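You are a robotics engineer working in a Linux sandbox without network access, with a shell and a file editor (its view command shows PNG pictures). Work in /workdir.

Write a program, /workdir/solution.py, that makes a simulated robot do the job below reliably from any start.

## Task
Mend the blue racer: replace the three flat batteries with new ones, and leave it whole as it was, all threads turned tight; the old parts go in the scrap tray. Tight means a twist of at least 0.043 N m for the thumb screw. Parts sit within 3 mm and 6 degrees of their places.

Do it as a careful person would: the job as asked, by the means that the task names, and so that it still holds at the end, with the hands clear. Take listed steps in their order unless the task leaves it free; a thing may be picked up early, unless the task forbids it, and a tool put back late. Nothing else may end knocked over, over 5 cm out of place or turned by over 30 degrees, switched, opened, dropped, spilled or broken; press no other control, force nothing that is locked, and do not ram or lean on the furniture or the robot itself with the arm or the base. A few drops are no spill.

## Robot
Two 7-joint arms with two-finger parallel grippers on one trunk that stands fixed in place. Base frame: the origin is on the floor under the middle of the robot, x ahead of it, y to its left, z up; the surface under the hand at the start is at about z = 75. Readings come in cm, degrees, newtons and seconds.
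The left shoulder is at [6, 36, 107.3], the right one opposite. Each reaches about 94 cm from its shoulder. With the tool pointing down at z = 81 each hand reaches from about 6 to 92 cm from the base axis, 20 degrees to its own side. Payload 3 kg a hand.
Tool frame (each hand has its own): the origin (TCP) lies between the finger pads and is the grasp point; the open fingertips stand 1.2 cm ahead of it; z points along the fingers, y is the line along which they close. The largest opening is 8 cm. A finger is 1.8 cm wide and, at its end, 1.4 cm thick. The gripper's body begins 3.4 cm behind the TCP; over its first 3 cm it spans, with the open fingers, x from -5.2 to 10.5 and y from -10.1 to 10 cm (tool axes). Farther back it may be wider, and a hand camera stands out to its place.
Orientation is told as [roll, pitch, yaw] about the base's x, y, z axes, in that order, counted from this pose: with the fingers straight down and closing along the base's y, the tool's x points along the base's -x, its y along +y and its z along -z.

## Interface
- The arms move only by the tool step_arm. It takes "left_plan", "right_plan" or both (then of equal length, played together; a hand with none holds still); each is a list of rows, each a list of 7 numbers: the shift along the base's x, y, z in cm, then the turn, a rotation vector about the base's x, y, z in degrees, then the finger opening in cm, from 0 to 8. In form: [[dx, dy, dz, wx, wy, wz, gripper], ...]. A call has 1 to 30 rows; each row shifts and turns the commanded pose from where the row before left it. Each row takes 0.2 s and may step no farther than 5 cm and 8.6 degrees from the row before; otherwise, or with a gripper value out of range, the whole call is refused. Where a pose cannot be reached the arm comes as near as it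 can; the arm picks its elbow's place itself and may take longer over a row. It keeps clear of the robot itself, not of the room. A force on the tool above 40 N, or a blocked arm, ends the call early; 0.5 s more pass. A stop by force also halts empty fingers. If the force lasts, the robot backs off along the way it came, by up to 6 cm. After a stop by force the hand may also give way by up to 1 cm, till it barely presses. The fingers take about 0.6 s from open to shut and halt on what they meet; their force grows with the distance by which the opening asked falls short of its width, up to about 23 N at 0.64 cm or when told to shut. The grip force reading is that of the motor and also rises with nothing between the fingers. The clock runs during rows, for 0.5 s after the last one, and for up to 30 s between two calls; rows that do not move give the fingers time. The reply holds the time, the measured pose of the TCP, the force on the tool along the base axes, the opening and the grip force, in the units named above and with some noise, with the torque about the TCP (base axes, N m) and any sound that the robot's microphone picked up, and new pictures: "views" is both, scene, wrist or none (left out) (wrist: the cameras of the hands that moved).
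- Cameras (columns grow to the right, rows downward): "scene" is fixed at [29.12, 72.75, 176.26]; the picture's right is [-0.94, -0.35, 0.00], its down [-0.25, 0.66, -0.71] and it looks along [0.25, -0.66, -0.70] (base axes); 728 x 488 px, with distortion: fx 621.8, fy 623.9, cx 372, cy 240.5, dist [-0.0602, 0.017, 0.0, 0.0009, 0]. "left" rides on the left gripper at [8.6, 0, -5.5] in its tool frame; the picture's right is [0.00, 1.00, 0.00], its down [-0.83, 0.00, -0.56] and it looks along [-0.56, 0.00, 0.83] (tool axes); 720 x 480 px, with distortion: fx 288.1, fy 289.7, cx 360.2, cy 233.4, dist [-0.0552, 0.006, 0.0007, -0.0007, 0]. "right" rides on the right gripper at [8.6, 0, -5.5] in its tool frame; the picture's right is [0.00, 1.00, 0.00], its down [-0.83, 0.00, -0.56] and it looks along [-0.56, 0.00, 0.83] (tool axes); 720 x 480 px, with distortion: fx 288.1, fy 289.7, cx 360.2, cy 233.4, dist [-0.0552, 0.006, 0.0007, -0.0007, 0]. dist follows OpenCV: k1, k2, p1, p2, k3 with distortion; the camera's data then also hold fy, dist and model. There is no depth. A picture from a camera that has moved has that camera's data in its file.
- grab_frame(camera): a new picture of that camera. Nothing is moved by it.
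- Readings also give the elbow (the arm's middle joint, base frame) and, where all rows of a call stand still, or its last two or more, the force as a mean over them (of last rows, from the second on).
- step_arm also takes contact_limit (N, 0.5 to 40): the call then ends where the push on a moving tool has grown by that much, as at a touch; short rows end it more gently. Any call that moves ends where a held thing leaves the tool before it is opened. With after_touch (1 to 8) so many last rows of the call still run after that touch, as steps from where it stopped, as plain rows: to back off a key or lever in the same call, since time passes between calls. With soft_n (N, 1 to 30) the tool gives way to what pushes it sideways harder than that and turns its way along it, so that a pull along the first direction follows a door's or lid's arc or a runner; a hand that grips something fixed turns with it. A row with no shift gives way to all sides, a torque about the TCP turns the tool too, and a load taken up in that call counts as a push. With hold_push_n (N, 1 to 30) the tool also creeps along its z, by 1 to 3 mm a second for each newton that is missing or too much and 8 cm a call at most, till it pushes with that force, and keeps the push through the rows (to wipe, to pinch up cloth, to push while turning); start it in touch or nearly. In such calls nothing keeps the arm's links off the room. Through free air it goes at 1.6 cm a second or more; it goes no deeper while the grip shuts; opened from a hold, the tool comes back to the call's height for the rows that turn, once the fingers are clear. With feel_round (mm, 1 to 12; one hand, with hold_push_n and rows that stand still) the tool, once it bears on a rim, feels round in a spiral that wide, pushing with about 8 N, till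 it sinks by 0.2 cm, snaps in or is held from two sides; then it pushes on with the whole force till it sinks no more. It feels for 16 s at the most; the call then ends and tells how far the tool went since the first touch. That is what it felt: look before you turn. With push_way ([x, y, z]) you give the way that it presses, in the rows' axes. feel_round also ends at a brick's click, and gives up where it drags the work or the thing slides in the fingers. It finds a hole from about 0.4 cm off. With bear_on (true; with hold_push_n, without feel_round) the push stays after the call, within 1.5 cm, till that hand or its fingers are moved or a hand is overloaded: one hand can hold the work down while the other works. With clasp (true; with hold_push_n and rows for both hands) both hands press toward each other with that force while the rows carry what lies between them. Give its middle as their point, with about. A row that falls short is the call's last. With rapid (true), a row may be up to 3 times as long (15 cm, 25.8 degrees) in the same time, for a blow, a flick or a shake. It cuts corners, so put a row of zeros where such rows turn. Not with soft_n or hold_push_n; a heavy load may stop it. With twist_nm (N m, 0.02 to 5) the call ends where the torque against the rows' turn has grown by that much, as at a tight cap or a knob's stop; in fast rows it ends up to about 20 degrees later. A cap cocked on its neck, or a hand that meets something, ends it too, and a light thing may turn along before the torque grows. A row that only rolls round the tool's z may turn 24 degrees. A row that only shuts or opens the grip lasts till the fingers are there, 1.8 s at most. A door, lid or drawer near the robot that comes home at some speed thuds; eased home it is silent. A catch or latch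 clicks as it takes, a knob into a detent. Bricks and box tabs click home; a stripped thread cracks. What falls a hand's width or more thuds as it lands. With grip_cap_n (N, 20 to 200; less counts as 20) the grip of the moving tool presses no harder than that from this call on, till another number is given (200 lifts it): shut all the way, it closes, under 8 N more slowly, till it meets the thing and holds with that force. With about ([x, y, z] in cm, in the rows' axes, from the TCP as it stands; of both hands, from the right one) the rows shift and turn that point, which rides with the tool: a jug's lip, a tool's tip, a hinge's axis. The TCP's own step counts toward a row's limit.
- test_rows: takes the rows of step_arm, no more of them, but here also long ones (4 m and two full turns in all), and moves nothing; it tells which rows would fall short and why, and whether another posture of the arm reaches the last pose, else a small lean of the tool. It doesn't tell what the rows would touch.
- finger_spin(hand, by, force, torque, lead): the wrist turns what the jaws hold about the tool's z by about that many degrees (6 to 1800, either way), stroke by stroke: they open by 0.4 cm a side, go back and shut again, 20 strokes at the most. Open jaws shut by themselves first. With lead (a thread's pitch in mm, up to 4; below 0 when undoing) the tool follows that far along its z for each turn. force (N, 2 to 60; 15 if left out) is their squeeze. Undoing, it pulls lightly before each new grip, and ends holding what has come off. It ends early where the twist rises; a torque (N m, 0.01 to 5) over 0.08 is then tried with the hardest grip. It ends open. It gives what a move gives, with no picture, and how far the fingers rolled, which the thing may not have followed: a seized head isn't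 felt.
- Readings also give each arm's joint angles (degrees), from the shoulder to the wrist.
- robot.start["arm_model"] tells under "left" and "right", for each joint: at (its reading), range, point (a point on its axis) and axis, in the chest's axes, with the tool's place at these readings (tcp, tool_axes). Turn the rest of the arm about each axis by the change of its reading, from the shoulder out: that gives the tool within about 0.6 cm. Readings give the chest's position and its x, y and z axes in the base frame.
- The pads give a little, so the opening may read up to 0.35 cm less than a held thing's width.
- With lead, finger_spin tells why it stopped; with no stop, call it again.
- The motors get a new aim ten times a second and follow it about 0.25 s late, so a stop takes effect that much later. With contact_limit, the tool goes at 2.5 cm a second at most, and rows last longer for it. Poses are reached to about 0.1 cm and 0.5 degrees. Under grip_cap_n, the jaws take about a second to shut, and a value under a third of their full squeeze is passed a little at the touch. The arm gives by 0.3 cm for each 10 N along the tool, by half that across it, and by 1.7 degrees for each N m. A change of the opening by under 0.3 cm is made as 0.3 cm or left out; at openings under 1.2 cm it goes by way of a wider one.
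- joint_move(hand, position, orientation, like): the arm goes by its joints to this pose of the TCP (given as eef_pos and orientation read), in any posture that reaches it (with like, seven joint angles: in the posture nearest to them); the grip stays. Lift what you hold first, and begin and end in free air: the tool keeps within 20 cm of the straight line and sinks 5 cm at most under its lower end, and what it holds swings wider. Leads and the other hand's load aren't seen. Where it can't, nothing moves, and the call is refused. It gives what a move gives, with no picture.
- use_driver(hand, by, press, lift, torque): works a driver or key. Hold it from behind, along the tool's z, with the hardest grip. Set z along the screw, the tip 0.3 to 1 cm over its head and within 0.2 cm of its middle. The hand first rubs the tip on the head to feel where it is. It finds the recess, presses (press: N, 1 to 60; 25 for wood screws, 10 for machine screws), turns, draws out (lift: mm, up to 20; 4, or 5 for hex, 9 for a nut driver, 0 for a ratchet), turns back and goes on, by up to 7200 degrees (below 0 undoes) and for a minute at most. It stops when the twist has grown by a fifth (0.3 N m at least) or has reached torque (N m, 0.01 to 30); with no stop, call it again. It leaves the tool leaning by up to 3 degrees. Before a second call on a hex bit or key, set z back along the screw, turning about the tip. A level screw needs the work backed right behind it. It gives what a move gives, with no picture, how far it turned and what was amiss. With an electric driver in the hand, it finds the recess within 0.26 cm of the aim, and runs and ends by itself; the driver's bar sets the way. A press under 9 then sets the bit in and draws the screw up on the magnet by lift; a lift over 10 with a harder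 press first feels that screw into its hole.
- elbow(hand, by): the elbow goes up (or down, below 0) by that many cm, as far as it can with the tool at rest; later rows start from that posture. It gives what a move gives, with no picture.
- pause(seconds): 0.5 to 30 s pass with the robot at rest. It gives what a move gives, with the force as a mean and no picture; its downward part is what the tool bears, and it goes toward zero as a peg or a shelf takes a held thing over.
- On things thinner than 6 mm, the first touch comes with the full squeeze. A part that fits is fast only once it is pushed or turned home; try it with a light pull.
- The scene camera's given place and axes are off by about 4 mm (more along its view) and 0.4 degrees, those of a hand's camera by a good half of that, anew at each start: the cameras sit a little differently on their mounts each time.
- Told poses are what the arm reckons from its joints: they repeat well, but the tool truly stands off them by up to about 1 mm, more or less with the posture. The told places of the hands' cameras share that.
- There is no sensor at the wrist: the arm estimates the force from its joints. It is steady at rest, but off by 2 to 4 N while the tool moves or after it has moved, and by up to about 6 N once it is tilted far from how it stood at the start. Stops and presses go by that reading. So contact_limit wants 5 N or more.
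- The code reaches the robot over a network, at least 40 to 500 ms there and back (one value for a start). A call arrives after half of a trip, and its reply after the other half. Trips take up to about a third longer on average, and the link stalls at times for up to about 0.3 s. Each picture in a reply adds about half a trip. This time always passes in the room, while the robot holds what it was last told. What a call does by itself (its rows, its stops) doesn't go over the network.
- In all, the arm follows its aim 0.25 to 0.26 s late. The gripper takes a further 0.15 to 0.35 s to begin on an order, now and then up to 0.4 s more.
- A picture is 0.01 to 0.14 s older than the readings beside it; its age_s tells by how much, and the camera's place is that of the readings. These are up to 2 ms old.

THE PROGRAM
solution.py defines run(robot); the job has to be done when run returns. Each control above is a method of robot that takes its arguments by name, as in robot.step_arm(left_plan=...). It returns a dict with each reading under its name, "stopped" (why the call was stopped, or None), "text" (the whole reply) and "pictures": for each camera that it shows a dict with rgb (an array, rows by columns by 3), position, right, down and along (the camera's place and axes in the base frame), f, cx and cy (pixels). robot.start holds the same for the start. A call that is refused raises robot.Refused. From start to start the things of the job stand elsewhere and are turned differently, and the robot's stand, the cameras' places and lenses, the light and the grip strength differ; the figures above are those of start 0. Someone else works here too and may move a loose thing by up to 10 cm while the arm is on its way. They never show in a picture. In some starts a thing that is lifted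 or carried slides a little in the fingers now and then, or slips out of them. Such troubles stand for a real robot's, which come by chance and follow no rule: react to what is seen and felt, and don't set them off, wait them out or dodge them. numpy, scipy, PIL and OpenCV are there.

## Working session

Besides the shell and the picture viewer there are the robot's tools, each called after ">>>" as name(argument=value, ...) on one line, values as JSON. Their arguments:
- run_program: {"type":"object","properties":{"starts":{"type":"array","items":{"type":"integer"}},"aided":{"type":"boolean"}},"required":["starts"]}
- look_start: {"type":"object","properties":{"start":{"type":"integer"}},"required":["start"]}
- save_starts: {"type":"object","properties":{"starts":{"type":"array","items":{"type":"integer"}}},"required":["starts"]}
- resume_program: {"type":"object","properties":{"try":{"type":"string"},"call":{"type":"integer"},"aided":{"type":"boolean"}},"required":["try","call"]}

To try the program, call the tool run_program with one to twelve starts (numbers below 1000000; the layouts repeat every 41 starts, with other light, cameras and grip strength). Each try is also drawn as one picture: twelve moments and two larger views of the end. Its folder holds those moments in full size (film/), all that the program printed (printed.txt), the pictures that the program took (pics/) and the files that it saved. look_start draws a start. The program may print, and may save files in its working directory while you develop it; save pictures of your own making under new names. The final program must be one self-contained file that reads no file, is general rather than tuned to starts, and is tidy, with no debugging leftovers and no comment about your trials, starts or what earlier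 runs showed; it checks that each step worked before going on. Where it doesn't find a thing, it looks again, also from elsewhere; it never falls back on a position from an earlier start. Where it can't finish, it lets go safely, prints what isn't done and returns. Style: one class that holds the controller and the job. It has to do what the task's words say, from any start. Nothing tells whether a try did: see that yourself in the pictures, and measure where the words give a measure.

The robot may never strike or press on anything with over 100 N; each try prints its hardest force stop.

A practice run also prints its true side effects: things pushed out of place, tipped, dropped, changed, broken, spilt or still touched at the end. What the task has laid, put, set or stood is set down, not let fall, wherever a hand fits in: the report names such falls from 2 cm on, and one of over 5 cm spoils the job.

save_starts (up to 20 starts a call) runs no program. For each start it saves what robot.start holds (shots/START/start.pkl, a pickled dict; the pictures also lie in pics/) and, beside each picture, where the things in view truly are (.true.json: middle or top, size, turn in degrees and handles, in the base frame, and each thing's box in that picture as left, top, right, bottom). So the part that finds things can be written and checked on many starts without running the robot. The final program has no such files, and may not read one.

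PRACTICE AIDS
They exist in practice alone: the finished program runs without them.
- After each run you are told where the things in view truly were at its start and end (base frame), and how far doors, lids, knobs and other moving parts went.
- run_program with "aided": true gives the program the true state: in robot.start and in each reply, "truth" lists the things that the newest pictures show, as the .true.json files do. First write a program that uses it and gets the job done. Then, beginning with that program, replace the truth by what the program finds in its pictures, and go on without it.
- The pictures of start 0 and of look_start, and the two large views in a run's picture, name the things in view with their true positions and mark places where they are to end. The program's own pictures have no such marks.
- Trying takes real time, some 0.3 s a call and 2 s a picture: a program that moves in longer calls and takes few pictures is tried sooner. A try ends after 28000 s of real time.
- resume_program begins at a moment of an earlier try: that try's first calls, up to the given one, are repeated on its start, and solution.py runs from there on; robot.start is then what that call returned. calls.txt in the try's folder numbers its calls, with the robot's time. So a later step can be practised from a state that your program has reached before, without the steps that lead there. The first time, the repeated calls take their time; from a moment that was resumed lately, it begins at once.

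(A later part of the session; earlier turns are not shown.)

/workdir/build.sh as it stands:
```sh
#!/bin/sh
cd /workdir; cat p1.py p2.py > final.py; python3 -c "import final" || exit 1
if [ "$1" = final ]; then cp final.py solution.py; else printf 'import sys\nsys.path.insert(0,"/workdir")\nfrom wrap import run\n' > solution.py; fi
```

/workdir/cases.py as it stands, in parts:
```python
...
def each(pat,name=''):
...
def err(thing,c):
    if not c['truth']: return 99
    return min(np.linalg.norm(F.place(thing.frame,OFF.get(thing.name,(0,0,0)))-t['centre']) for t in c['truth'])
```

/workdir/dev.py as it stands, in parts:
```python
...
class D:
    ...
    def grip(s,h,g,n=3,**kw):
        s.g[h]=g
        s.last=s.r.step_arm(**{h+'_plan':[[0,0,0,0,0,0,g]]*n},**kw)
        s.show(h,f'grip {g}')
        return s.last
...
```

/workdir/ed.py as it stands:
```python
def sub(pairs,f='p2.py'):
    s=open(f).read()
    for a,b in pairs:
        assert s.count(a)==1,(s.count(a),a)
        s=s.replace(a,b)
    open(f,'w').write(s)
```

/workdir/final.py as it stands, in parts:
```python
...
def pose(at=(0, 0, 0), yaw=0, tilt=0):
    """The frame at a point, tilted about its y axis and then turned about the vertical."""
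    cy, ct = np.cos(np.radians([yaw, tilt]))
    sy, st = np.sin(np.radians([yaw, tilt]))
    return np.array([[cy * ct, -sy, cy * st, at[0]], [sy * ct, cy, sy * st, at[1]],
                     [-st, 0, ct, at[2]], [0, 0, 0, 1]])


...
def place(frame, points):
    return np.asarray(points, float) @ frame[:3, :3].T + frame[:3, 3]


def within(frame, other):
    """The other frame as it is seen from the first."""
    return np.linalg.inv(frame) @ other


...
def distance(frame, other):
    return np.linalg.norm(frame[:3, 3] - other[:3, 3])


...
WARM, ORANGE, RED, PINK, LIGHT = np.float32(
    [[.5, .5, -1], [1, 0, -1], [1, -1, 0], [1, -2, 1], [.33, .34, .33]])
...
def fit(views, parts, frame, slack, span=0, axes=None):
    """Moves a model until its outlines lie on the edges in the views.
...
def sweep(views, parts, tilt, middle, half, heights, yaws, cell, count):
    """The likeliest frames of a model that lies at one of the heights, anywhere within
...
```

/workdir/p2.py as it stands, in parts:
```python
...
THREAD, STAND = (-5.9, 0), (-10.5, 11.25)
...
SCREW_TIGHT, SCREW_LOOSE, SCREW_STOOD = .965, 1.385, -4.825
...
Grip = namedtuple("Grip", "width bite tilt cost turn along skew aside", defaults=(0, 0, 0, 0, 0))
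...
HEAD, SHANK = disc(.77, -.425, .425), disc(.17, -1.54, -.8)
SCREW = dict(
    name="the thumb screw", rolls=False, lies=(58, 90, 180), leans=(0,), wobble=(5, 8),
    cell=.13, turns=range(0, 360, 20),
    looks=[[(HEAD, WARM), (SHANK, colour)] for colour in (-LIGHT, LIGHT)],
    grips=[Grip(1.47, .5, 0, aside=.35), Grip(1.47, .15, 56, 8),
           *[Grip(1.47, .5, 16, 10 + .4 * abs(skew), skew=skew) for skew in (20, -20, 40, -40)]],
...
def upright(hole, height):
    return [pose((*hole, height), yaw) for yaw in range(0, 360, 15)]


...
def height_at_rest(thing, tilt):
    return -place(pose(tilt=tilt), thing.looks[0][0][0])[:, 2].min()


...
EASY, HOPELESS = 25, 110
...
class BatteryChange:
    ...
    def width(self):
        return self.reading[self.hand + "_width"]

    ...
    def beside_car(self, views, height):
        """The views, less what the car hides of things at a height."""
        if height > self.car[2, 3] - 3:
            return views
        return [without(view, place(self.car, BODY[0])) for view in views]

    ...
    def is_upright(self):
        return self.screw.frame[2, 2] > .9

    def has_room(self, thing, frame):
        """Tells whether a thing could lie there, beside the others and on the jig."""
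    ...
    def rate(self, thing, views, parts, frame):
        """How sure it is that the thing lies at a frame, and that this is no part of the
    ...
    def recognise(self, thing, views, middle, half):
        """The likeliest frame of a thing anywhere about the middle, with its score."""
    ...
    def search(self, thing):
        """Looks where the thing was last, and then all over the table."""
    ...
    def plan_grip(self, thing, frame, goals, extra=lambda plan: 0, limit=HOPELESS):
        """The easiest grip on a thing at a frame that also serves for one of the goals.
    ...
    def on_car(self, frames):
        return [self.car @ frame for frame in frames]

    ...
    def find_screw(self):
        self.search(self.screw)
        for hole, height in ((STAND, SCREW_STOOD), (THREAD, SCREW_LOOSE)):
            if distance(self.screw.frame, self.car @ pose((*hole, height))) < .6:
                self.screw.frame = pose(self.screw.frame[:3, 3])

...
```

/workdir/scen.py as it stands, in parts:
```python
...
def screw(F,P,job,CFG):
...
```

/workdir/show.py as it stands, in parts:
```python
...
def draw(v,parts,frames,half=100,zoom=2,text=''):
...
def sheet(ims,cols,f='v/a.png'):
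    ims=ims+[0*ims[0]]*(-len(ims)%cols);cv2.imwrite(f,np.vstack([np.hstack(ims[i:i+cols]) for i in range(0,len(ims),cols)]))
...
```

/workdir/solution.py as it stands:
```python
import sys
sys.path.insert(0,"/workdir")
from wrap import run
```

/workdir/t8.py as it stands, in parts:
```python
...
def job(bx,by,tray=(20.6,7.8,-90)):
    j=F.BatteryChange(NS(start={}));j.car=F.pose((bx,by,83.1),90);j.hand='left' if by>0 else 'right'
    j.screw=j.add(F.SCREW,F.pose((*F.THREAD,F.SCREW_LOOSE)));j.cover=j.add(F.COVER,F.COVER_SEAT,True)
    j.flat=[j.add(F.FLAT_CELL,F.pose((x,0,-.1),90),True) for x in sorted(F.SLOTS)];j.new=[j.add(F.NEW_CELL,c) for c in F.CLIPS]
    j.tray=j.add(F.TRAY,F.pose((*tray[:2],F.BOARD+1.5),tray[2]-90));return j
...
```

```bash
cd /workdir && python3 - <<'E'
from ed import sub
sub([("product(range(0, 360, 90), (58, 90))])","product(range(0, 360, 90), (58, 90, 112))])"),
("""           *[Grip(1.47, .5, 16, 10 + .4 * abs(skew), skew=skew) for skew in (20, -20, 40, -40)]],""",
"""           *[Grip(1.47, .5, 24, 10 + .3 * abs(skew), skew=skew)
             for skew in (20, -20, 40, -40, 65, -65, 90)]],"""),
("""        if abs(self.width() - plan.grip.width) > .35:""","""        if abs(self.width() - plan.grip.width) > .35 + abs(plan.grip.skew) / 150:"""),
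("""        for _ in range(3):
            if not thing.seen:
                self.search(thing)
            plan, via = self.plan_grip(thing, thing.frame, goals(), extra), None
            if plan.cost > EASY:
                limit = min(plan.cost - 10, EASY + 5)
                rests = [rest for rest in self.rests(thing) if distance(rest, thing.frame) > 3
                         and self.plan_grip(thing, rest, goals(), limit=limit).cost < limit]
                detour = self.plan_grip(thing, thing.frame, rests) if rests else plan
                if detour.cost + 10 < plan.cost:
                    plan, via = detour, rests
            if plan.cost >= HOPELESS:
                raise LookupError(f"{thing.name} lies where no hand gets at it")
            self.misses.append(plan.aim)
""","""        for _ in range(4):
            if not thing.seen:
                self.search(thing)
            plan, via = self.plan_take(thing, goals(), extra)
            self.misses.append(plan.aim)
"""),
("""    def way_out(self, thing):""",'''    def plan_take(self, thing, goals, extra):
        """The grip to take a thing in, and the free places on one of which it has to be laid
        first if no easy grip serves for the goals."""
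        plan = self.plan_grip(thing, thing.frame, goals,
                              lambda each: extra(each) + HOPELESS * (abs(each.grip.skew) > 45))
        if plan.cost < EASY:
            return plan, None
        rests = [rest for rest in self.rests(thing) if distance(rest, thing.frame) > 3]
        limit = min(plan.cost - 10, EASY + 5)
        handy = [rest for rest in rests if self.plan_grip(thing, rest, goals, limit=limit).cost < limit]
        for via in (handy, rests) if plan.cost >= HOPELESS else [handy]:
            detour = self.plan_grip(thing, thing.frame, via) if via else plan
            if detour.cost + 10 < plan.cost:
                return detour, via
        if plan.cost >= HOPELESS:
            raise LookupError(f"{thing.name} lies where no hand gets at it")
        return plan, None

    def way_out(self, thing):'''),
("""            point, yaw = place(frame, (grip.along, 0, 0)), yaw + grip.skew
""","""            if on_end and grip.skew:
                continue
            point, yaw = place(frame, (grip.along, 0, 0)), yaw + grip.skew
"""),
])
E
./build.sh; cat > t10.py <<'E'
import t8,final as F,numpy as np,time
for bx,by in ((78.3,-3),):
  j=t8.job(bx,by);t=j.screw;goals=j.on_car(F.upright(F.STAND,F.SCREW_STOOD));t0=time.time()
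  costs=[(j.plan_grip(t,r,goals).cost,r) for r in j.rests(t)]
  print(bx,by,[int(c) for c,_ in costs]);rests=[r for c,r in costs if c<30];al=j.rests(t)
  for lie in (58,90,180):
    print('  lie',lie)
    for y in (14,11,8.5,7):
      row=[]
      for x in (-14,-10.5,-7,-4,0):
        s=''
        for yaw in ((0,) if lie==180 else range(0,360,45)):
            z=F.STAND_TOP if abs(x+10.5)<1.5 and abs(y-11.25)<1.5 else F.BOARD
            fr=j.car@F.pose((x,y,z+F.height_at_rest(t,lie)),yaw,lie)
            c=j.plan_grip(t,fr,goals,lambda p:110*(abs(p.grip.skew)>45)).cost;d=j.plan_grip(t,fr,rests).cost if c>25 else c
            s+='.' if c<=25 else 'v' if d<45 else 'w' if d<100 else 'a' if j.plan_grip(t,fr,al).cost<60 else 'X'
        row.append(s)
      print('    ',y,*row)
  print(time.time()-t0)
E
python3 t10.py
```

```text
78.3 -3 [55, 110, 110, 11, 26, 110, 55, 110, 110, 47, 110, 110, 47, 110, 110, 11, 26, 110, 55, 110, 110, 18, 110, 110, 14, 110, 110, 47, 110, 110, 11, 31, 110, 54, 110, 110, 12, 32, 110, 51, 110, 110, 15, 110, 110, 56, 110, 110]
  lie 58
     14 vv...v.. vv.vvv.v v..vvv.v v...vv.v v...vv.v
     11 vvwwvvww v...vv.v wwwvwvwv vv.vvvvv vv.vvvvv
     8.5 vwwwvwww vv.vvvvv vv..vvvv wv.vvvvv wv.vvvvv
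     7 vww.wwwv vvvwvvvw Xw.wwwvw wwwXwwwX wwwwwwww
  lie 90
     14 vvvvvvvv vvvvvvvv vvvvvvvv vvvvvvvv vvvvvvvv
     11 vvwwvvww vvvvvvvv wvwvwwwv vvvvvvvv vvvvvvvv
     8.5 vwwwvwww wvvvvvvv vvvvvvvv vvvvvvvv vvvvvvvv
     7 wwwvvwwv vvvwvvvw wwvwwwvw wwwXwwwX wwwwwwww
  lie 180
     14 a a a a a
     11 a a a a a
     8.5 X a a a a
     7 X X X X X
119.66424417495728
```

>>> run_program(starts=[0,6,22,20], aided=true)

```text
start 0: the program ran to its end; ended at 928 s after 369 calls; force stops 0; side effects: none; picture: runs/040_start0/film.png
truly, at the start (base frame, cm): fresh battery middle [64.3, -24.7, 77.7], turned -90.0 degrees; fresh battery middle [64.3, -28.5, 77.7], turned -90.0 degrees; fresh battery middle [64.3, -32.3, 77.7], turned -90.0 degrees; cell cover middle [73.3, -8.9, 83.6], turned -90.0 degrees; thumb screw middle [73.3, -13.9, 83.5], turned -90.0 degrees; rally scrap top [65.5, 12.7, 76.8], turned -90.0 degrees; scrap tray middle [65.5, 12.7, 77.9], turned -90.0 degrees; blue racer middle [73.3, -8.2, 80.5], turned -90.0 degrees; battery job board middle [70.5, -8.0, 78.6], turned -90.0 degrees
truly, at the end (base frame, cm): fresh battery middle [64.6, -24.8, 77.7], turned -89.0 degrees; fresh battery middle [64.3, -28.5, 77.7], turned -90.0 degrees; fresh battery middle [64.3, -32.3, 77.7], turned -90.0 degrees; cell cover middle [73.3, -8.9, 83.6], turned -89.0 degrees; thumb screw middle [64.1, -21.7, 77.2], turned 151.0 degrees; rally scrap top [65.5, 12.7, 76.8], turned -90.0 degrees; blue racer middle [73.3, -8.1, 80.5], turned -89.0 degrees; battery job board middle [70.5, -8.0, 78.6], turned -90.0 degrees; blue racer leaflet middle [100.4, -25.3, 88.3], turned -90.0 degrees; scrap tray middle [65.5, 12.7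, 77.9], turned -90.0 degrees; test button middle [95.0, 2.0, 77.0], slid to -0.0 (shut 0.0, open 0.3); battery tester middle [99.0, 2.0, 76.5], turned -90.0 degrees
truly, parts that move: test button slides from 0 (shut) to 3 (open) mm: -0 at the start, -0 to -0 on the way, -0 at the end; tester spring slides from 0 (shut) to 3 (open) mm: -0 at the start, -0 to -0 on the way, -0 at the end; tester needle turns from 0 (shut) to 85 (open) degrees: 0 at the start, 0 to 0 on the way, 0 at the end
R R c367 GAVE UP a step keeps going wrong
t 927.7 MB 297

start 6: the program ran to its end; ended at 1123 s after 415 calls; force stops 0; side effects: none; picture: runs/040_start6/film.png
truly, at the start (base frame, cm): fresh battery middle [54.3, -19.7, 77.7], turned -90.0 degrees; fresh battery middle [54.3, -23.5, 77.7], turned -90.0 degrees; fresh battery middle [54.3, -27.3, 77.7], turned -90.0 degrees; cell cover middle [63.3, -3.9, 83.6], turned -90.0 degrees; thumb screw middle [63.3, -8.9, 83.5], turned -90.0 degrees; rally scrap top [55.5, 17.7, 76.8], turned -90.0 degrees; scrap tray middle [55.5, 17.7, 77.9], turned -90.0 degrees; blue racer middle [63.3, -3.2, 80.5], turned -90.0 degrees; battery job board middle [60.5, -3.0, 78.6], turned -90.0 degrees; screwdriver middle [79.2, 21.3, 75.8], turned -70.0 degrees; test button middle [85.0, 7.0, 77.0], slid to -0.0 (shut 0.0, open 0.3); battery tester middle [89.0, 7.0, 76.5], turned -90.0 degrees
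truly, at the end (base frame, cm): fresh battery middle [54.3, -19.7, 77.7], turned -90.0 degrees; fresh battery middle [54.3, -23.5, 77.7], turned -90.0 degrees; fresh battery middle [54.3, -27.3, 77.7], turned -90.0 degrees; cell cover middle [63.3, -3.9, 83.6], turned -90.0 degrees; thumb screw middle [57.6, -13.8, 77.2], turned 103.0 degrees; rally scrap top [55.5, 17.7, 76.8], turned -90.0 degrees; blue racer middle [63.3, -3.1, 80.5], turned -90.0 degrees; battery job board middle [60.5, -3.0, 78.6], turned -90.0 degrees; blue racer leaflet middle [86.3, -27.5, 88.3], turned -88.0 degrees; scrap tray middle [55.5, 17.7, 77.9], turned -90.0 degrees; test button middle [85.0, 7.0, 77.0], slid to -0.0 (shut 0.0, open 0.3); battery tester middle [89.0, 7.0, 76.5], turned -90.0 degrees; screwdriver middle [79.2, 21.3, 75.8], turned -70.0 degrees
truly, parts that move: test button slides from 0 (shut) to 3 (open) mm: -0 at the start, -0 to -0 on the way, -0 at the end; tester spring slides from 0 (shut) to 3 (open) mm: -0 at the start, -0 to -0 on the way, -0 at the end; tester needle turns from 0 (shut) to 85 (open) degrees: 0 at the start, 0 to 0 on the way, 0 at the end; green box lid turns from 0 (shut) to 115 (open) degrees: -0 at the start, -0 to -0 on the way, -0 at the end; charger switch slides from 0 (shut) to 14 (open) mm: 0 at the start, 0 to 0 on the way, 0 at the end; front charger spring slides from 0 (shut) to 3 (open) mm: -0 at the start, -0 to -0 on the way, -0 at the end
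c413 GAVE UP the thumb screw lies where no hand gets at it
t 1122.5 MB 302

start 22: the program ran to its end; ended at 576 s after 252 calls; force stops 0; side effects: none; picture: runs/040_start22/film.png
truly, at the start (base frame, cm): fresh battery middle [69.3, -19.7, 77.7], turned -90.0 degrees; fresh battery middle [69.3, -23.5, 77.7], turned -90.0 degrees; fresh battery middle [69.3, -27.3, 77.7], turned -90.0 degrees; cell cover middle [78.3, -3.9, 83.6], turned -90.0 degrees; thumb screw middle [78.3, -8.9, 83.5], turned -90.0 degrees; rally scrap top [70.5, 17.7, 76.8], turned -90.0 degrees; scrap tray middle [70.5, 17.7, 77.9], turned -90.0 degrees; blue racer middle [78.3, -3.2, 80.5], turned -90.0 degrees; battery job board middle [75.5, -3.0, 78.6], turned -90.0 degrees; screwdriver middle [94.2, 21.3, 75.8], turned -70.0 degrees
truly, at the end (base frame, cm): fresh battery middle [69.3, -19.7, 77.7], turned -90.0 degrees; fresh battery middle [69.3, -23.5, 77.7], turned -90.0 degrees; fresh battery middle [69.3, -27.3, 77.7], turned -90.0 degrees; cell cover middle [78.3, -3.9, 83.6], turned -90.0 degrees; thumb screw middle [72.1, -13.1, 77.2], turned 111.0 degrees; rally scrap top [70.5, 17.7, 76.8], turned -90.0 degrees; blue racer middle [78.3, -3.1, 80.5], turned -90.0 degrees; battery job board middle [75.5, -3.0, 78.6], turned -90.0 degrees; blue racer leaflet middle [100.0, -21.4, 88.3], turned -92.0 degrees; scrap tray middle [70.5, 17.7, 77.9], turned -90.0 degrees; test button middle [100.0, 7.0, 77.0], slid to -0.0 (shut 0.0, open 0.3); battery tester middle [104.0, 7.0, 76.5], turned -90.0 degrees
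truly, parts that move: test button slides from 0 (shut) to 3 (open) mm: -0 at the start, -0 to -0 on the way, -0 at the end; tester spring slides from 0 (shut) to 3 (open) mm: -0 at the start, -0 to -0 on the way, -0 at the end; tester needle turns from 0 (shut) to 85 (open) degrees: 0 at the start, 0 to 0 on the way, 0 at the end
R c250 GAVE UP the thumb screw lies where no hand gets at it
t 576.4 MB 294

start 20: the program ran to its end; ended at 1700 s after 742 calls; force stops 0; side effects: rally screw on the floor; picture: runs/040_start20/film.png
truly, at the start (base frame, cm): fresh battery middle [64.3, -9.7, 77.7], turned -90.0 degrees; fresh battery middle [64.3, -13.5, 77.7], turned -90.0 degrees; fresh battery middle [64.3, -17.3, 77.7], turned -90.0 degrees; cell cover middle [73.3, 6.1, 83.6], turned -90.0 degrees; thumb screw middle [73.3, 1.1, 83.5], turned -90.0 degrees; rally scrap top [65.5, 27.7, 76.8], turned -90.0 degrees; scrap tray middle [65.5, 27.7, 77.9], turned -90.0 degrees; blue racer middle [73.3, 6.8, 80.5], turned -90.0 degrees; battery job board middle [70.5, 7.0, 78.6], turned -90.0 degrees
truly, at the end (base frame, cm): fresh battery middle [64.3, -9.8, 77.7], turned -91.0 degrees; fresh battery middle [64.3, -13.5, 77.7], turned -90.0 degrees; fresh battery middle [64.3, -17.3, 77.7], turned -90.0 degrees; cell cover middle [73.3, 6.1, 83.6], turned -90.0 degrees; rally scrap top [65.5, 27.7, 76.8], turned -90.0 degrees; scrap tray middle [65.5, 27.7, 77.9], turned -90.0 degrees; duster middle [89.0, 53.0, 75.3], its own corners [[80.4, 59.5, 75.1], [80.4, 58.9, 75.3], [80.8, 59.0, 75.4], [81.2, 59.3, 75.6]], 27% lying open; screwdriver middle [89.2, 31.3, 75.8], turned -70.0 degrees
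truly, parts that move: test button slides from 0 (shut) to 3 (open) mm: -0 at the start, -0 to -0 on the way, -0 at the end; tester spring slides from 0 (shut) to 3 (open) mm: -0 at the start, -0 to -0 on the way, -0 at the end; tester needle turns from 0 (shut) to 85 (open) degrees: 0 at the start, 0 to 0 on the way, 0 at the end; green box lid turns from 0 (shut) to 115 (open) degrees: -0 at the start, -0 to -0 on the way, -0 at the end; charger switch slides from 0 (shut) to 14 (open) mm: 0 at the start, 0 to 0 on the way, 0 at the end; front charger spring slides from 0 (shut) to 3 (open) mm: -0 at the start, -0 to -0 on the way, -0 at the end
R R R R c740 GAVE UP the thumb screw lies where no hand gets at it
t 1699.7 MB 304
```

```bash
cd /workdir && cat > fs.sh <<'E'
#!/bin/sh
for d in runs/$1; do echo "== $d"; grep -E "FAULT|RECOGNISE|PRINT|PLAN|Error|LOWER" $d/log.txt | grep -vE "cost [0-4]\.[0-9] \(0.[345]+, [0-9]+, 0[.0-9]*, 0\)|left the fingers|scrap tray 35|LOWER.* -?0\.[01]" | sed 's/ battery//; s/  */ /g; s/RECOGNISE/REC/; s/PRINT //; s/, /,/g; s/ the thumb screw / /; s/ the / /g; s/ a / /g;s/\(\.[0-9]\)[0-9]\([],]\)/\1\2/g' | cut -c1-110 | uniq | head -${2:-45}; done
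E
./fs.sh '040_*' 50
```

```text
== runs/040_start0
FAULT [61.8,-18.8,87.7]
 REC 19 0.96 [-11,11,-5,-90,175] err [-0.0,-0.0,1.1] TRUE [[-11,11,-5]]
RECOVERED
FAULT [61.7,-18.8,87.7]
 REC 19 0.95 [-10,11,-5,-90,-4] err [0.0,-0.0,0.0]
RECOVERED
FAULT [70.7,-15.3,87.8]
 REC 19 0.83 [-13,10,-6,3,56] err [0.0,-0.1,0.0]
 REC 7 0.86 [-13,10,-6,-69,169] err [-0.0,0.3,0.8] TRUE [[-13,10,-6]]
 PLAN right [63.5,-20.8,78.4,150.0,44.0] cost 43.1 (0.1,0,0,0)
c253 fingers have missed thumb screw
 REC 19 0.97 [-13,9,-6,-38,87] err [-0.0,-0.1,0.0]
 PLAN right [64.4,-21.5,77.9,-88.0,16.0] cost 67.4 (0.5,0,0,40)
c274 fingers do not get round thumb screw
 REC 19 0.93 [-13,9,-6,-34,89] err [-0.0,-0.1,0.0]
 PLAN right [64.4,-21.2,77.9,75.8,12.0] cost 77.3 (0.5,0,0,20)
c293 hand does not get to its place
 PLAN right [64.4,-21.2,77.9,-98.2,2.0] cost 60.4 (0.5,0,0,20)
c304 fingers do not get round thumb screw
 REC 19 0.92 [-13,9,-6,-35,90] err [-0.0,-0.1,0.0]
 PLAN right [64.3,-21.6,77.8,-105.1,24.0] cost 94.0 (0.5,0,0,20)
c325 fingers do not get round thumb screw
 REC 19 0.94 [-13,9,-6,-35,89] err [-0.0,-0.1,0.0]
 PLAN right [64.4,-21.2,77.9,75.3,12.0] cost 92.9 (0.5,0,0,20)
c345 fingers do not get round thumb screw
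 REC 19 0.97 [-13,9,-6,-36,88] err [-0.0,-0.1,0.0]
 PLAN right [64.3,-21.3,78.0,214.3,2.0] cost 94.2 (0.5,0,0,-20)
c365 fingers do not get round thumb screw
c367 GAVE UP step keeps going wrong
== runs/040_start20
 REC 19 0.94 [-10,11,-5,-90,174] err [-0.0,0.0,1.2] TRUE [[-10,11,-6]]
RECOVERED
FAULT [71.9,0.1,87.9]
 REC 19 0.69 [-4,4,1,-90,2] err [0.0,-0.0,-0.7] TRUE [[-4,4,1]]
 PLAN left [69.7,3.0,84.6,-165.0,0.0] cost 24.2 (0.5,0,0,0)
c198 is not where it was
 REC 19 0.86 [-4,4,1,-90,-179] err [0.0,-0.0,0.3]
 PLAN left [69.5,3.0,85.1,30.0,36.0] cost 28.9 (0.1,0,0,0)
c219 hand does not get to its place
 PLAN left [69.4,3.0,85.0,-150.0,-28.0] cost 43.7 (0.1,0,0,0)
 REC 19 0.67 [2,12,-6,-91,61] err [-0.0,0.0,-0.1]
 REC 19 0.64 [8,11,-6,-70,1] err [-0.5,-0.0,-0.4] TRUE [[8,11,-6]]
RECOVERED
FAULT [61.9,-3.8,87.8]
 REC 19 0.56 [-11,11,-5,-91,-2] err [-0.5,-0.0,-0.4] TRUE [[-10,11,-5]]
RECOVERED
FAULT [61.6,-3.9,86.4]
 REC 19 0.22 [-12,19,-7,-48,93] err [-0.1,-0.2,-0.1]
 REC 7 0.87 [-12,19,-7,-90,178] err [0.1,-0.0,0.5] TRUE [[-12,19,-7]]
 PLAN right [53.9,-4.6,77.1,90.0,40.0] cost 16.0 (0.1,0,0,0)
 REC 19 0.70 [-21,-3,-6,-90,170] err [-0.0,0.5,0.6] TRUE [[-22,-3,-6]]
 PLAN right [76.3,-14.3,78.4,120.0,40.0] cost 16.3 (0.1,0,0,0)
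c419 hand met something on its way
 PLAN right [76.6,-14.4,78.4,90.0,40.0] cost 16.4 (0.1,0,0,0)
c424 hand met something on its way
 PLAN left [76.5,-14.3,78.4,-240.0,44.0] cost 17.8 (0.1,0,0,0)
c432 hand met something on its way
 PLAN right [76.5,-14.5,78.3,-30.0,-12.0] cost 21.1 (0.1,0,0,0)
c451 fingers have missed thumb screw
 REC 19 0.33 [-21,-4,-6,-70,-7] err [-0.0,0.5,-0.4] TRUE [[-22,-4,-6]]
 REC 7 0.28 [-21,-4,-6,-90,-179] err [-0.0,0.6,0.6] TRUE [[-22,-4,-6]]
 REC 19 0.32 [-21,-4,-6,-90,179] err [-0.1,0.5,0.6] TRUE [[-22,-4,-6]]
 REC 7 0.73 [-21,-4,-6,-90,0] err [-0.0,0.5,-0.5] TRUE [[-22,-4,-6]]
RECOVERED
FAULT [71.8,0.0,87.8]
 REC 19 0.20 [-21,8,-5,-51,-123] err [-0.9,-61.0,77.3] TRUE [[41,6,-82]]
 REC 7 0.19 [-24,7,-6,-91,180] err [-0.7,-65.0,77.3] TRUE [[41,6,-82]]
 REC 19 0.11 [7,-21,-7,-90,179] err [27.7,-33.5,75.6] TRUE [[41,6,-82]]
 REC 19 0.18 [-17,10,-6,50,-122] err [-3.9,-57.3,77.1] TRUE [[41,6,-82]]
 REC 7 0.19 [-21,8,-6,-90,-121] err [-0.7,-61.3,76.3] TRUE [[41,6,-82]]
 REC 19 0.29 [-17,10,-6,-48,57] err [-3.6,-57.7,76.4] TRUE [[41,6,-82]]
 REC 7 0.17 [-20,7,-6,-90,2] err [-0.7,-61.2,76.1] TRUE [[41,6,-82]]
 REC 19 0.23 [-24,7,-6,26,57] err [-0.6,-65.4,76.4] TRUE [[41,6,-82]]
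 REC 7 0.39 [-20,7,-5,-79,103] err [-1.2,-61.3,77.0] TRUE [[41,6,-82]]
 REC 19 0.10 [30,-14,-7,-69,-179] err [20.3,-10.7,75.8] TRUE [[41,6,-82]]
 REC 19 0.21 [12,4,-5,28,93] err [2.9,-28.7,77.6] TRUE [[41,6,-82]]
 REC 7 0.00 0 err 0 TRUE [[41,6,-82]]
 REC 19 0.42 [-25,7,-5,23,56] err [-0.7,-66.1,77.3] TRUE [[41,6,-82]]
 REC 7 0.24 [-21,7,-5,-24,55] err [-1.1,-61.7,76.9] TRUE [[41,6,-82]]
 REC 19 0.27 [-25,11,-5,-25,54] err [-4.2,-66.4,77.4] TRUE [[41,6,-82]]
== runs/040_start22
FAULT [66.7,-13.7,87.9]
 REC 19 0.99 [-10,11,-5,-89,0] err [0.0,-0.0,-0.0]
RECOVERED
FAULT [73.1,-11.2,87.8]
 REC 19 0.21 [-20,11,-5,50,58] err [-4.1,-10.4,0.5] TRUE [[-10,6,-6]]
 REC 7 0.30 [-24,7,-6,85,-98] err [-1.4,-14.1,0.4] TRUE [[-10,6,-6]]
 REC 19 0.22 [-17,11,-5,-91,1] err [-4.6,-6.5,-0.0] TRUE [[-10,6,-6]]
 REC 7 0.28 [-10,6,-6,29,-84] err [0.2,0.6,-0.0] TRUE [[-10,6,-6]]
 REC 19 0.81 [-10,6,-6,-63,89] err [-0.0,-0.1,-0.0]
 REC 7 0.68 [-10,6,-6,-69,90] err [-0.0,-0.0,-0.0]
c250 GAVE UP lies where no hand gets at it
== runs/040_start6
FAULT [59.4,-10.8,87.8]
 REC 19 0.21 [-24,10,-5,70,89] err [-4.1,-13.1,1.1] TRUE [[-11,6,-6]]
 REC 7 0.20 [-24,7,-6,-89,2] err [-1.5,-13.5,-0.1] TRUE [[-11,6,-6]]
 REC 19 0.28 [-14,-22,-6,-90,4] err [27.5,-2.9,-0.9] TRUE [[-11,6,-6]]
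 REC 7 0.00 0 err 0 TRUE [[-11,6,-6]]
 REC 19 0.52 [-11,5,-6,-68,-120] err [1.1,0.1,0.3] TRUE [[-11,6,-6]]
 REC 7 0.45 [-11,5,-6,-70,57] err [0.1,-0.1,-0.2]
 REC 19 0.31 [-24,11,-6,23,93] err [-5.0,-14.1,0.4] TRUE [[-11,6,-6]]
 REC 7 0.24 [-20,7,-5,-84,98] err [-1.9,-9.8,0.5] TRUE [[-11,6,-6]]
 REC 19 0.88 [-11,5,-6,-74,95] err [0.0,-0.1,0.1]
 REC 7 0.48 [-11,5,-6,-71,56] err [0.1,-0.1,-0.2]
 REC 19 0.21 [-7,6,0,54,-91] err [-0.9,4.0,5.6] TRUE [[-11,6,-6]]
 REC 7 0.45 [-11,5,-6,-84,91] err [0.0,-0.0,-0.0]
 REC 19 0.26 [12,4,-5,51,-123] err [1.3,23.0,1.0] TRUE [[-11,6,-6]]
 REC 7 0.00 0 err 0 TRUE [[-11,6,-6]]
 REC 19 0.51 [-25,7,-5,24,56] err [-1.5,-14.6,0.8] TRUE [[-11,6,-6]]
 REC 7 0.30 [-21,11,-6,-70,0] err [-5.0,-9.7,-0.1] TRUE [[-11,6,-6]]
 REC 19 0.39 [-25,11,-5,-23,-125] err [-4.7,-13.9,1.6] TRUE [[-11,6,-6]]
 REC 7 0.31 [-20,7,-5,-82,97] err [-1.9,-9.8,0.5] TRUE [[-11,6,-6]]
 REC 19 0.29 [30,-14,-7,-32,-120] err [19.7,41.3,-0.6] TRUE [[-11,6,-6]]
 REC 7 0.14 [30,-14,-7,-50,57] err [19.2,40.3,-0.9] TRUE [[-11,6,-6]]
 REC 19 0.00 0 err 0 TRUE [[-11,6,-6]]
 PLAN left [57.5,-13.9,78.0,-160.7,44.0] cost 89.4 (0.1,0,0,0)
c386 hand met something on its way
 PLAN right [57.5,-13.9,78.0,199.2,44.0] cost 90.6 (0.1,0,0,0)
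c393 hand met something on its way
 PLAN right [57.7,-13.9,78.1,199.2,28.0] cost 95.4 (0.1,0,0,0)
c398 hand met something on its way
 PLAN left [57.7,-13.9,78.1,-160.7,28.0] cost 96.2 (0.1,0,0,0)
c406 hand met something on its way
 PLAN left [57.8,-13.8,78.2,19.2,-20.0] cost 97.8 (0.1,0,0,0)
c411 hand met something on its way
c413 GAVE UP lies where no hand gets at it
```

```bash
cd /workdir && python3 - <<'E'
from ed import sub
sub([("lies=(58, 90, 180), leans=(0,), wobble=(5, 8),","lies=(58, 180), leans=(0, 32), wobble=(5, 8),"),
("""           *[Grip(1.47, .5, 24, 10 + .3 * abs(skew), skew=skew)
             for skew in (20, -20, 40, -40, 65, -65, 90)]],""",
"""           *[Grip(1.47, bite, tilt, 20 - 20 * bite + .3 * abs(skew), skew=skew)
             for bite, tilt in ((.5, 0), (.15, 40)) for skew in range(-80, 91, 10) if skew]],"""),
("""        return z > floor + .2 and not any(
            other.seen and other is not thing and other is not self.tray
            and other.name == thing.name and distance(other.frame, frame) < 1.1
            for other in self.things)
""","""        cells = [cell for cell in self.flat + self.new if cell.seen and cell is not thing]
        return z > floor + .2 and (thing in (self.cover, self.tray) or not any(
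            (abs(within(cell.frame, frame)[:3, 3]) < [2.7, 1, 1]).all() for cell in cells))
"""),
("""            for turned in (frame, frame @ (pose(tilt=180) if thing is self.screw else pose(yaw=180))):
                score = self.rate(thing, masked, parts, turned)
                if score > best.score:
                    best = SimpleNamespace(score=score, frame=turned)
        return best
""","""            for turned in (frame, frame @ pose(yaw=180)):
                score = self.rate(thing, masked, parts, turned)
                if score > best.score:
                    best = SimpleNamespace(score=score, frame=turned)
        if thing is self.screw and best.score:
            return self.screw_lie(self.beside_car(views, best.frame[2, 3]), best.frame[:3, 3])
        return best

    def screw_lie(self, views, point):
        \"\"\"The way that the screw lies with its head at a point, with its score.\"\"\"
        lies = [(0, 0), (0, 180), *product(range(0, 360, 15), (58, 90))]
        best = SimpleNamespace(score=0, frame=None)
        for yaw, tilt in lies:
            frame = fit(views, SCREW["looks"][0][:1], pose(point, yaw, tilt),
                        [.3, .3, .3, 2, 3, 6]).frame
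            score = max(self.rate(self.screw, views, parts, frame) for parts in SCREW["looks"])
            if score > best.score:
                best = SimpleNamespace(score=score, frame=frame)
        return best
"""),
])
E
./build.sh; cat > t11.py <<'E'
import cases as C, final as F, numpy as np,time,show as S,sys
ims=[]
for name,c,build,views,fits in C.each(sys.argv[1],'screw'):
    if not c['truth']: continue
    tr=c['truth'][0];loc=F.within(c['car'],F.pose(tr['centre']))[:3,3]
    if np.abs(np.array(tr['centre'])-c['middle'])[:2].max()>(c['half'] if c['half']<10 else 9) or loc[2]<-9: continue
    j,t,vs=build();t0=time.time()
    r=j.recognise(t,vs,c['middle'],c['half'])
    if r.frame is None: print(name,'none',loc.round());continue
    t.frame=r.frame
    print(name,f"{r.score:.2f} err {C.err(t,c):.2f} tilt {np.degrees(np.arccos(r.frame[2,2])):.0f} true {tr['tilt']}",loc.round(),f'{time.time()-t0:.0f}s',flush=True)
    if C.err(t,c)>.3: ims+=[S.draw(v,t.looks[0],[r.frame if C.err(t,c)<2 else F.pose(tr['centre'])],35,3,name[4:]) for v in vs]
if ims: S.sheet(ims[:48],8)
E
python3 t11.py '040_*'
```

```text
040_start0:1 0.96 err 1.18 tilt 179 true 0 [-11.  11.  -5.] 13s
040_start0:2 0.94 err 0.55 tilt 58 true 0 [-10.  11.  -5.] 14s
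040_start0:3 0.83 err 0.12 tilt 58 true 57 [-13.  10.  -6.] 12s
040_start0:4 1.02 err 0.14 tilt 57 true 57 [-13.  10.  -6.] 12s
040_start0:5 1.03 err 0.13 tilt 89 true 90 [-14.   9.  -6.] 12s
040_start0:6 0.98 err 0.17 tilt 90 true 90 [-14.   9.  -6.] 12s
040_start0:7 0.99 err 0.15 tilt 89 true 90 [-14.   9.  -6.] 12s
040_start0:8 0.95 err 0.16 tilt 89 true 90 [-14.   9.  -6.] 12s
040_start0:9 0.98 err 0.15 tilt 89 true 90 [-14.   9.  -6.] 12s
040_start20:1 0.95 err 1.25 tilt 179 true 0 [-10.  11.  -6.] 13s
040_start20:2 0.75 err 0.27 tilt 180 true 180 [-4.  4.  1.] 12s
040_start20:3 0.85 err 0.35 tilt 180 true 180 [-4.  4.  1.] 13s
040_start20:4 0.96 err 0.18 tilt 89 true 90 [ 2. 13. -6.] 14s
040_start20:5 0.92 err 0.14 tilt 89 true 90 [ 8. 11. -6.] 15s
040_start20:6 0.87 err 0.17 tilt 90 true 90 [-10.  11.  -5.] 13s
040_start20:7 none [-12.  19.  -7.]
040_start20:8 0.79 err 0.72 tilt 59 true 180 [-12.  19.  -7.] 10s
040_start20:9 0.80 err 0.14 tilt 92 true 90 [-22.  -3.  -6.] 11s
040_start20:10 0.87 err 0.18 tilt 90 true 90 [-22.  -4.  -6.] 11s
040_start20:11 0.85 err 0.14 tilt 90 true 90 [-22.  -4.  -6.] 10s
040_start20:12 0.85 err 0.12 tilt 92 true 90 [-22.  -4.  -6.] 10s
040_start20:13 0.80 err 0.17 tilt 91 true 90 [-22.  -4.  -6.] 10s
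040_start22:1 0.99 err 0.01 tilt 0 true 0 [-10.  11.  -5.] 13s
040_start22:2 none [-10.   6.  -6.]
040_start22:5 none [-10.   6.  -6.]
040_start22:7 0.68 err 0.10 tilt 90 true 90 [-10.   6.  -6.] 11s
040_start6:1 none [-11.   6.  -6.]
040_start6:6 0.49 err 1.04 tilt 58 true 90 [-11.   6.  -6.] 9s
040_start6:10 0.48 err 0.13 tilt 90 true 90 [-11.   6.  -6.] 9s
040_start6:12 0.46 err 0.12 tilt 90 true 90 [-11.   6.  -6.] 10s
```

View /workdir/v/a.png

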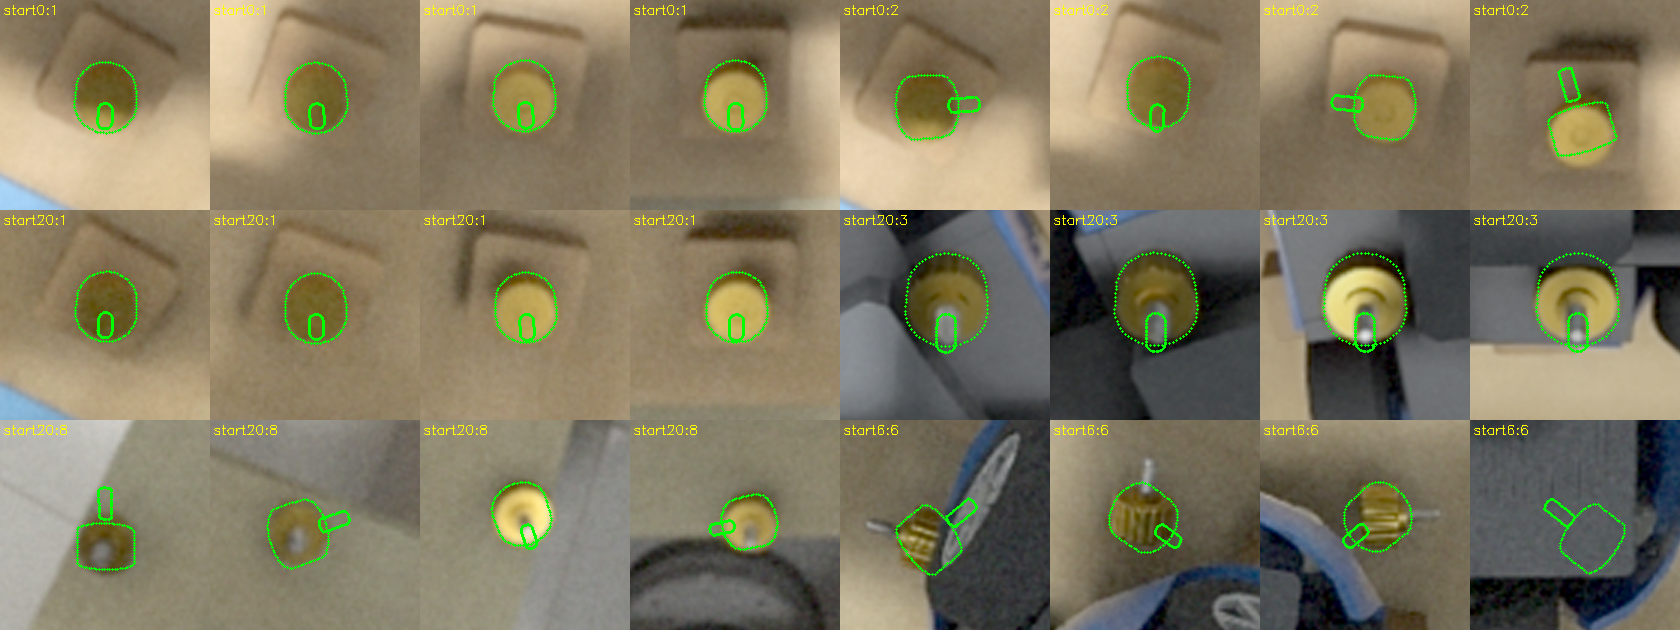

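```bash
cd /workdir && cat > t12.py <<'E'
import cases as C, final as F, numpy as np,time,show as S,sys
from itertools import product
for name,c,build,views,fits in C.each(sys.argv[1],'screw'):
    if not c['truth']: continue
    tr=c['truth'][0];loc=F.within(c['car'],F.pose(tr['centre']))[:3,3]
    if np.abs(np.array(tr['centre'])-c['middle'])[:2].max()>(c['half'] if c['half']<10 else 9) or loc[2]<-9: continue
    if name.split(':')[1] in ('6','7','8','9') and 'start0' in name: continue
    j,t,vs=build();vs=j.beside_car(vs,tr['centre'][2])
    H=t.looks[0][:1]
    point=max((F.fit(vs,H,F.pose(np.array(tr['centre'])+[0,0,dz],0,58),[.5,.5,.5,20,20,20],.7) for dz in (-.4,0,.5)),key=lambda r:r.support).frame[:3,3]
    res={}
    for yaw,tilt in [(0,0),(0,180),*product(range(0,360,15),(58,90))]:
        r=F.fit(vs,H,F.pose(point,yaw,tilt),[.3,.3,.3,1,2,6])
        sh=[F.fit(vs,[(F.SHANK,col)],r.frame,[.08,.08,.08,0,0,0]).match for col in (-F.WARM,-F.LIGHT,F.LIGHT)]
        s=r.match+.5*max(sh)
        if tilt not in res or s>res[tilt][0]: res[tilt]=(s,r.match,sh)
    print(name[9:].ljust(6),f"T{tr['tilt']:3d}",' | '.join(f"{k}: {m:.2f} "+','.join(f'{x*100:2.0f}' for x in sh) for k,(s,m,sh) in res.items()),flush=True)
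E
python3 t12.py '040_*'
```

```text
0:1    T  0 0: 0.95  9,10,10 | 180: 0.95  2,21,15 | 58: 0.81  9,17,20 | 90: 0.70 12,22,15
0:2    T  0 0: 0.93 14, 5,19 | 180: 0.93  0,15,12 | 58: 0.79 11,17,25 | 90: 0.67 14,27,20
0:3    T 57 0: 0.81 16,13,30 | 180: 0.81 43,19,46 | 58: 0.87 53,42,33 | 90: 0.57 24,62,23
0:4    T 57 0: 0.75 16,18,22 | 180: 0.75 18,31,20 | 58: 0.93 53,43,25 | 90: 0.67 29,41,22
0:5    T 90 0: 0.72 20,54,25 | 180: 0.72 17,25,24 | 58: 0.74 37,48, 9 | 90: 0.88 63,61,26
20:1   T  0 0: 0.93 27,16,17 | 180: 0.93  3,18,12 | 58: 0.84  8, 3,11 | 90: 0.66  6,27, 5
20:2   T180 0: 0.69 15,34,14 | 180: 0.69 57,28,49 | 58: 0.70 11,25,14 | 90: 0.58 19,23,15
20:3   T180 0: 0.77 16,26,31 | 180: 0.77 56,27,42 | 58: 0.74 10,23,22 | 90: 0.58 10,26,21
20:4   T 90 0: 0.67 23,37,40 | 180: 0.67 33,37,40 | 58: 0.70 24,35,33 | 90: 0.89 36,57,25
20:5   T 90 0: 0.77 16,36,31 | 180: 0.77 35,39,18 | 58: 0.73 13,25,13 | 90: 0.90 45,52,19
20:6   T 90 0: 0.74 26,27,28 | 180: 0.74  5,26,11 | 58: 0.73 32,22,21 | 90: 0.86 91,13,50
20:7   T180 0: 0.87 41,26,20 | 180: 0.87 59,42,56 | 58: 0.78 24,15,15 | 90: 0.57  9,27, 8
20:8   T180 0: 0.76 18,16,25 | 180: 0.76 76,26,50 | 58: 0.75 13, 7,22 | 90: 0.64  4,14,10
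20:9   T 90 0: 0.68 23,30,30 | 180: 0.68 14,35,22 | 58: 0.73 28,24,18 | 90: 0.80 73,27,12
20:10  T 90 0: 0.75 35,22,45 | 180: 0.75 15,29,36 | 58: 0.75 23,27,15 | 90: 0.86 64,32,21
20:11  T 90 0: 0.73 13,32,19 | 180: 0.73 23,29,38 | 58: 0.71 29,34,23 | 90: 0.86 83,14,36
20:12  T 90 0: 0.74 38,31,28 | 180: 0.74 15,36,22 | 58: 0.73 27,17,25 | 90: 0.85 60,31,18
20:13  T 90 0: 0.78 22,33,34 | 180: 0.78 17,29,35 | 58: 0.77 28,16,22 | 90: 0.83 61,24,30
22:1   T  0 0: 0.96 24,14,31 | 180: 0.96  2,27,18 | 58: 0.86 18,18,19 | 90: 0.67 11,23, 4
22:2   T 90 0: 0.68 24,47,60 | 180: 0.68 57,46,35 | 58: 0.85 26,48,12 | 90: 0.85 59,76, 4
22:5   T 90 0: 0.73 16,54,20 | 180: 0.73 11,40, 8 | 58: 0.78 20,28,21 | 90: 0.97 86,18,67
22:7   T 90 0: 0.76 33,29,43 | 180: 0.76 12,52,17 | 58: 0.84 33,39,35 | 90: 0.86 67,43,47
6:1    T 90 0: 0.81 92,42,89 | 180: 0.81  0,47,19 | 58: 0.89 33,72,33 | 90: 0.98 58,68,18
6:6    T 90 0: 0.77 12,43,13 | 180: 0.77 42, 8,32 | 58: 0.84  0,67, 0 | 90: 0.74 80,47,65
6:10   T 90 0: 0.76 15,35,20 | 180: 0.76 42,45,29 | 58: 0.80  0,60, 0 | 90: 0.79 90,58,68
6:12   T 90 0: 0.76 18,45,22 | 180: 0.76 43,14, 9 | 58: 0.80  0,48, 0 | 90: 0.79 75,53,36
```

```bash
cd /workdir && python3 - <<'E'
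from ed import sub
sub([("""    looks=[[(HEAD, WARM), (SHANK, colour)] for colour in (-LIGHT, LIGHT)],""","""    looks=[[(HEAD, WARM), (SHANK, -WARM)]],"""),
("lies=(58, 180), leans=(0, 32)","lies=(58, 90, 180), leans=(0,)"),
("""        turn = 0 if thing is self.screw and self.is_upright() else 4 * span
""","""        turn = 0 if thing is self.screw else 4 * span
"""),
("parts[:2 if turn and thing is not self.cover else 1]","parts if thing.rolls else parts[:1]"),
("""            for frame in sweep(masked, parts[:1], tilt, middle, half, heights, thing.turns,
                               thing.cell, 8):
""","""            frames = sweep(masked, parts[:1], tilt, middle, half, heights, thing.turns, thing.cell, 30)
            for frame in [frame for frame in frames if self.has_room(thing, frame)][:10]:
"""),
("""        if thing is self.screw and best.score:
            return self.screw_lie(self.beside_car(views, best.frame[2, 3]), best.frame[:3, 3])
        return best
""","""        if thing is self.screw and best.score:
            masked = self.beside_car(views, best.frame[2, 3])
            best.frame = screw_lie(masked, best.frame[:3, 3])
            best.score = self.rate(thing, masked, thing.looks[0], best.frame)
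        return best
"""),
("""
    def screw_lie(self, views, point):
        \"\"\"The way that the screw lies with its head at a point, with its score.\"\"\"
        lies = [(0, 0), (0, 180), *product(range(0, 360, 15), (58, 90))]
        best = SimpleNamespace(score=0, frame=None)
        for yaw, tilt in lies:
            frame = fit(views, SCREW["looks"][0][:1], pose(point, yaw, tilt),
                        [.3, .3, .3, 2, 3, 6]).frame
            score = max(self.rate(self.screw, views, parts, frame) for parts in SCREW["looks"])
            if score > best.score:
                best = SimpleNamespace(score=score, frame=frame)
        return best
""",""),
("""def height_at_rest(thing, tilt):""",'''def screw_lie(views, point):
    """The frame of the screw whose head shows at a point. Upright, it hides its shank."""
    def likeness(head):
        shank = max(fit(views, [(SHANK, colour)], head.frame, [.08] * 3 + [0] * 3).match
                    for colour in (-WARM, LIGHT))
        return head.match + (.2 if head.frame[2, 2] > .9 else shank / 2)

    return max((fit(views, [(HEAD, WARM)], pose(point, yaw, tilt), [.3, .3, .3, 1, 2, 6])
                for yaw, tilt in [(0, 0), (0, 180), *product(range(0, 360, 15), (58, 90))]),
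               key=likeness).frame


def height_at_rest(thing, tilt):'''),
("""        if not screw.seen:
            self.find_screw()
""","""        if not screw.seen:
            self.search(screw)
"""),
("""    def find_screw(self):
        self.search(self.screw)
        for hole, height in ((STAND, SCREW_STOOD), (THREAD, SCREW_LOOSE)):
            if distance(self.screw.frame, self.car @ pose((*hole, height))) < .6:
                self.screw.frame = pose(self.screw.frame[:3, 3])

""",""),
])
E
./build.sh; python3 t11.py '040_*'
```

```text
040_start0:1 0.95 err 0.06 tilt 1 true 0 [-11.  11.  -5.] 5s
040_start0:2 0.93 err 0.08 tilt 1 true 0 [-10.  11.  -5.] 5s
040_start0:3 0.87 err 0.12 tilt 58 true 57 [-13.  10.  -6.] 5s
040_start0:4 1.00 err 0.11 tilt 57 true 57 [-13.  10.  -6.] 4s
040_start0:5 1.04 err 0.13 tilt 90 true 90 [-14.   9.  -6.] 5s
040_start0:6 1.04 err 0.13 tilt 90 true 90 [-14.   9.  -6.] 5s
040_start0:7 0.93 err 0.14 tilt 90 true 90 [-14.   9.  -6.] 5s
040_start0:8 1.00 err 0.15 tilt 90 true 90 [-14.   9.  -6.] 5s
040_start0:9 0.99 err 0.15 tilt 90 true 90 [-14.   9.  -6.] 5s
040_start20:1 0.98 err 0.10 tilt 1 true 0 [-10.  11.  -6.] 5s
040_start20:2 0.81 err 0.27 tilt 180 true 180 [-4.  4.  1.] 5s
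040_start20:3 0.90 err 0.34 tilt 180 true 180 [-4.  4.  1.] 5s
040_start20:4 0.91 err 0.18 tilt 90 true 90 [ 2. 13. -6.] 5s
040_start20:5 0.89 err 0.14 tilt 90 true 90 [ 8. 11. -6.] 5s
040_start20:6 1.00 err 0.16 tilt 90 true 90 [-10.  11.  -5.] 5s
040_start20:7 0.90 err 0.39 tilt 180 true 180 [-12.  19.  -7.] 5s
040_start20:8 0.71 err 0.53 tilt 180 true 180 [-12.  19.  -7.] 3s
040_start20:9 0.95 err 0.14 tilt 91 true 90 [-22.  -3.  -6.] 4s
040_start20:10 0.98 err 0.15 tilt 90 true 90 [-22.  -4.  -6.] 4s
040_start20:11 1.00 err 0.14 tilt 90 true 90 [-22.  -4.  -6.] 3s
040_start20:12 0.91 err 0.12 tilt 91 true 90 [-22.  -4.  -6.] 5s
040_start20:13 0.89 err 0.14 tilt 91 true 90 [-22.  -4.  -6.] 3s
040_start22:1 0.97 err 0.01 tilt 0 true 0 [-10.  11.  -5.] 5s
040_start22:2 0.64 err 0.07 tilt 90 true 90 [-10.   6.  -6.] 4s
040_start22:5 1.09 err 0.09 tilt 90 true 90 [-10.   6.  -6.] 3s
040_start22:7 0.74 err 0.10 tilt 90 true 90 [-10.   6.  -6.] 4s
040_start6:1 none [-11.   6.  -6.]
040_start6:6 0.48 err 0.14 tilt 90 true 90 [-11.   6.  -6.] 3s
040_start6:10 0.54 err 0.15 tilt 90 true 90 [-11.   6.  -6.] 3s
040_start6:12 0.47 err 0.12 tilt 90 true 90 [-11.   6.  -6.] 3s
```

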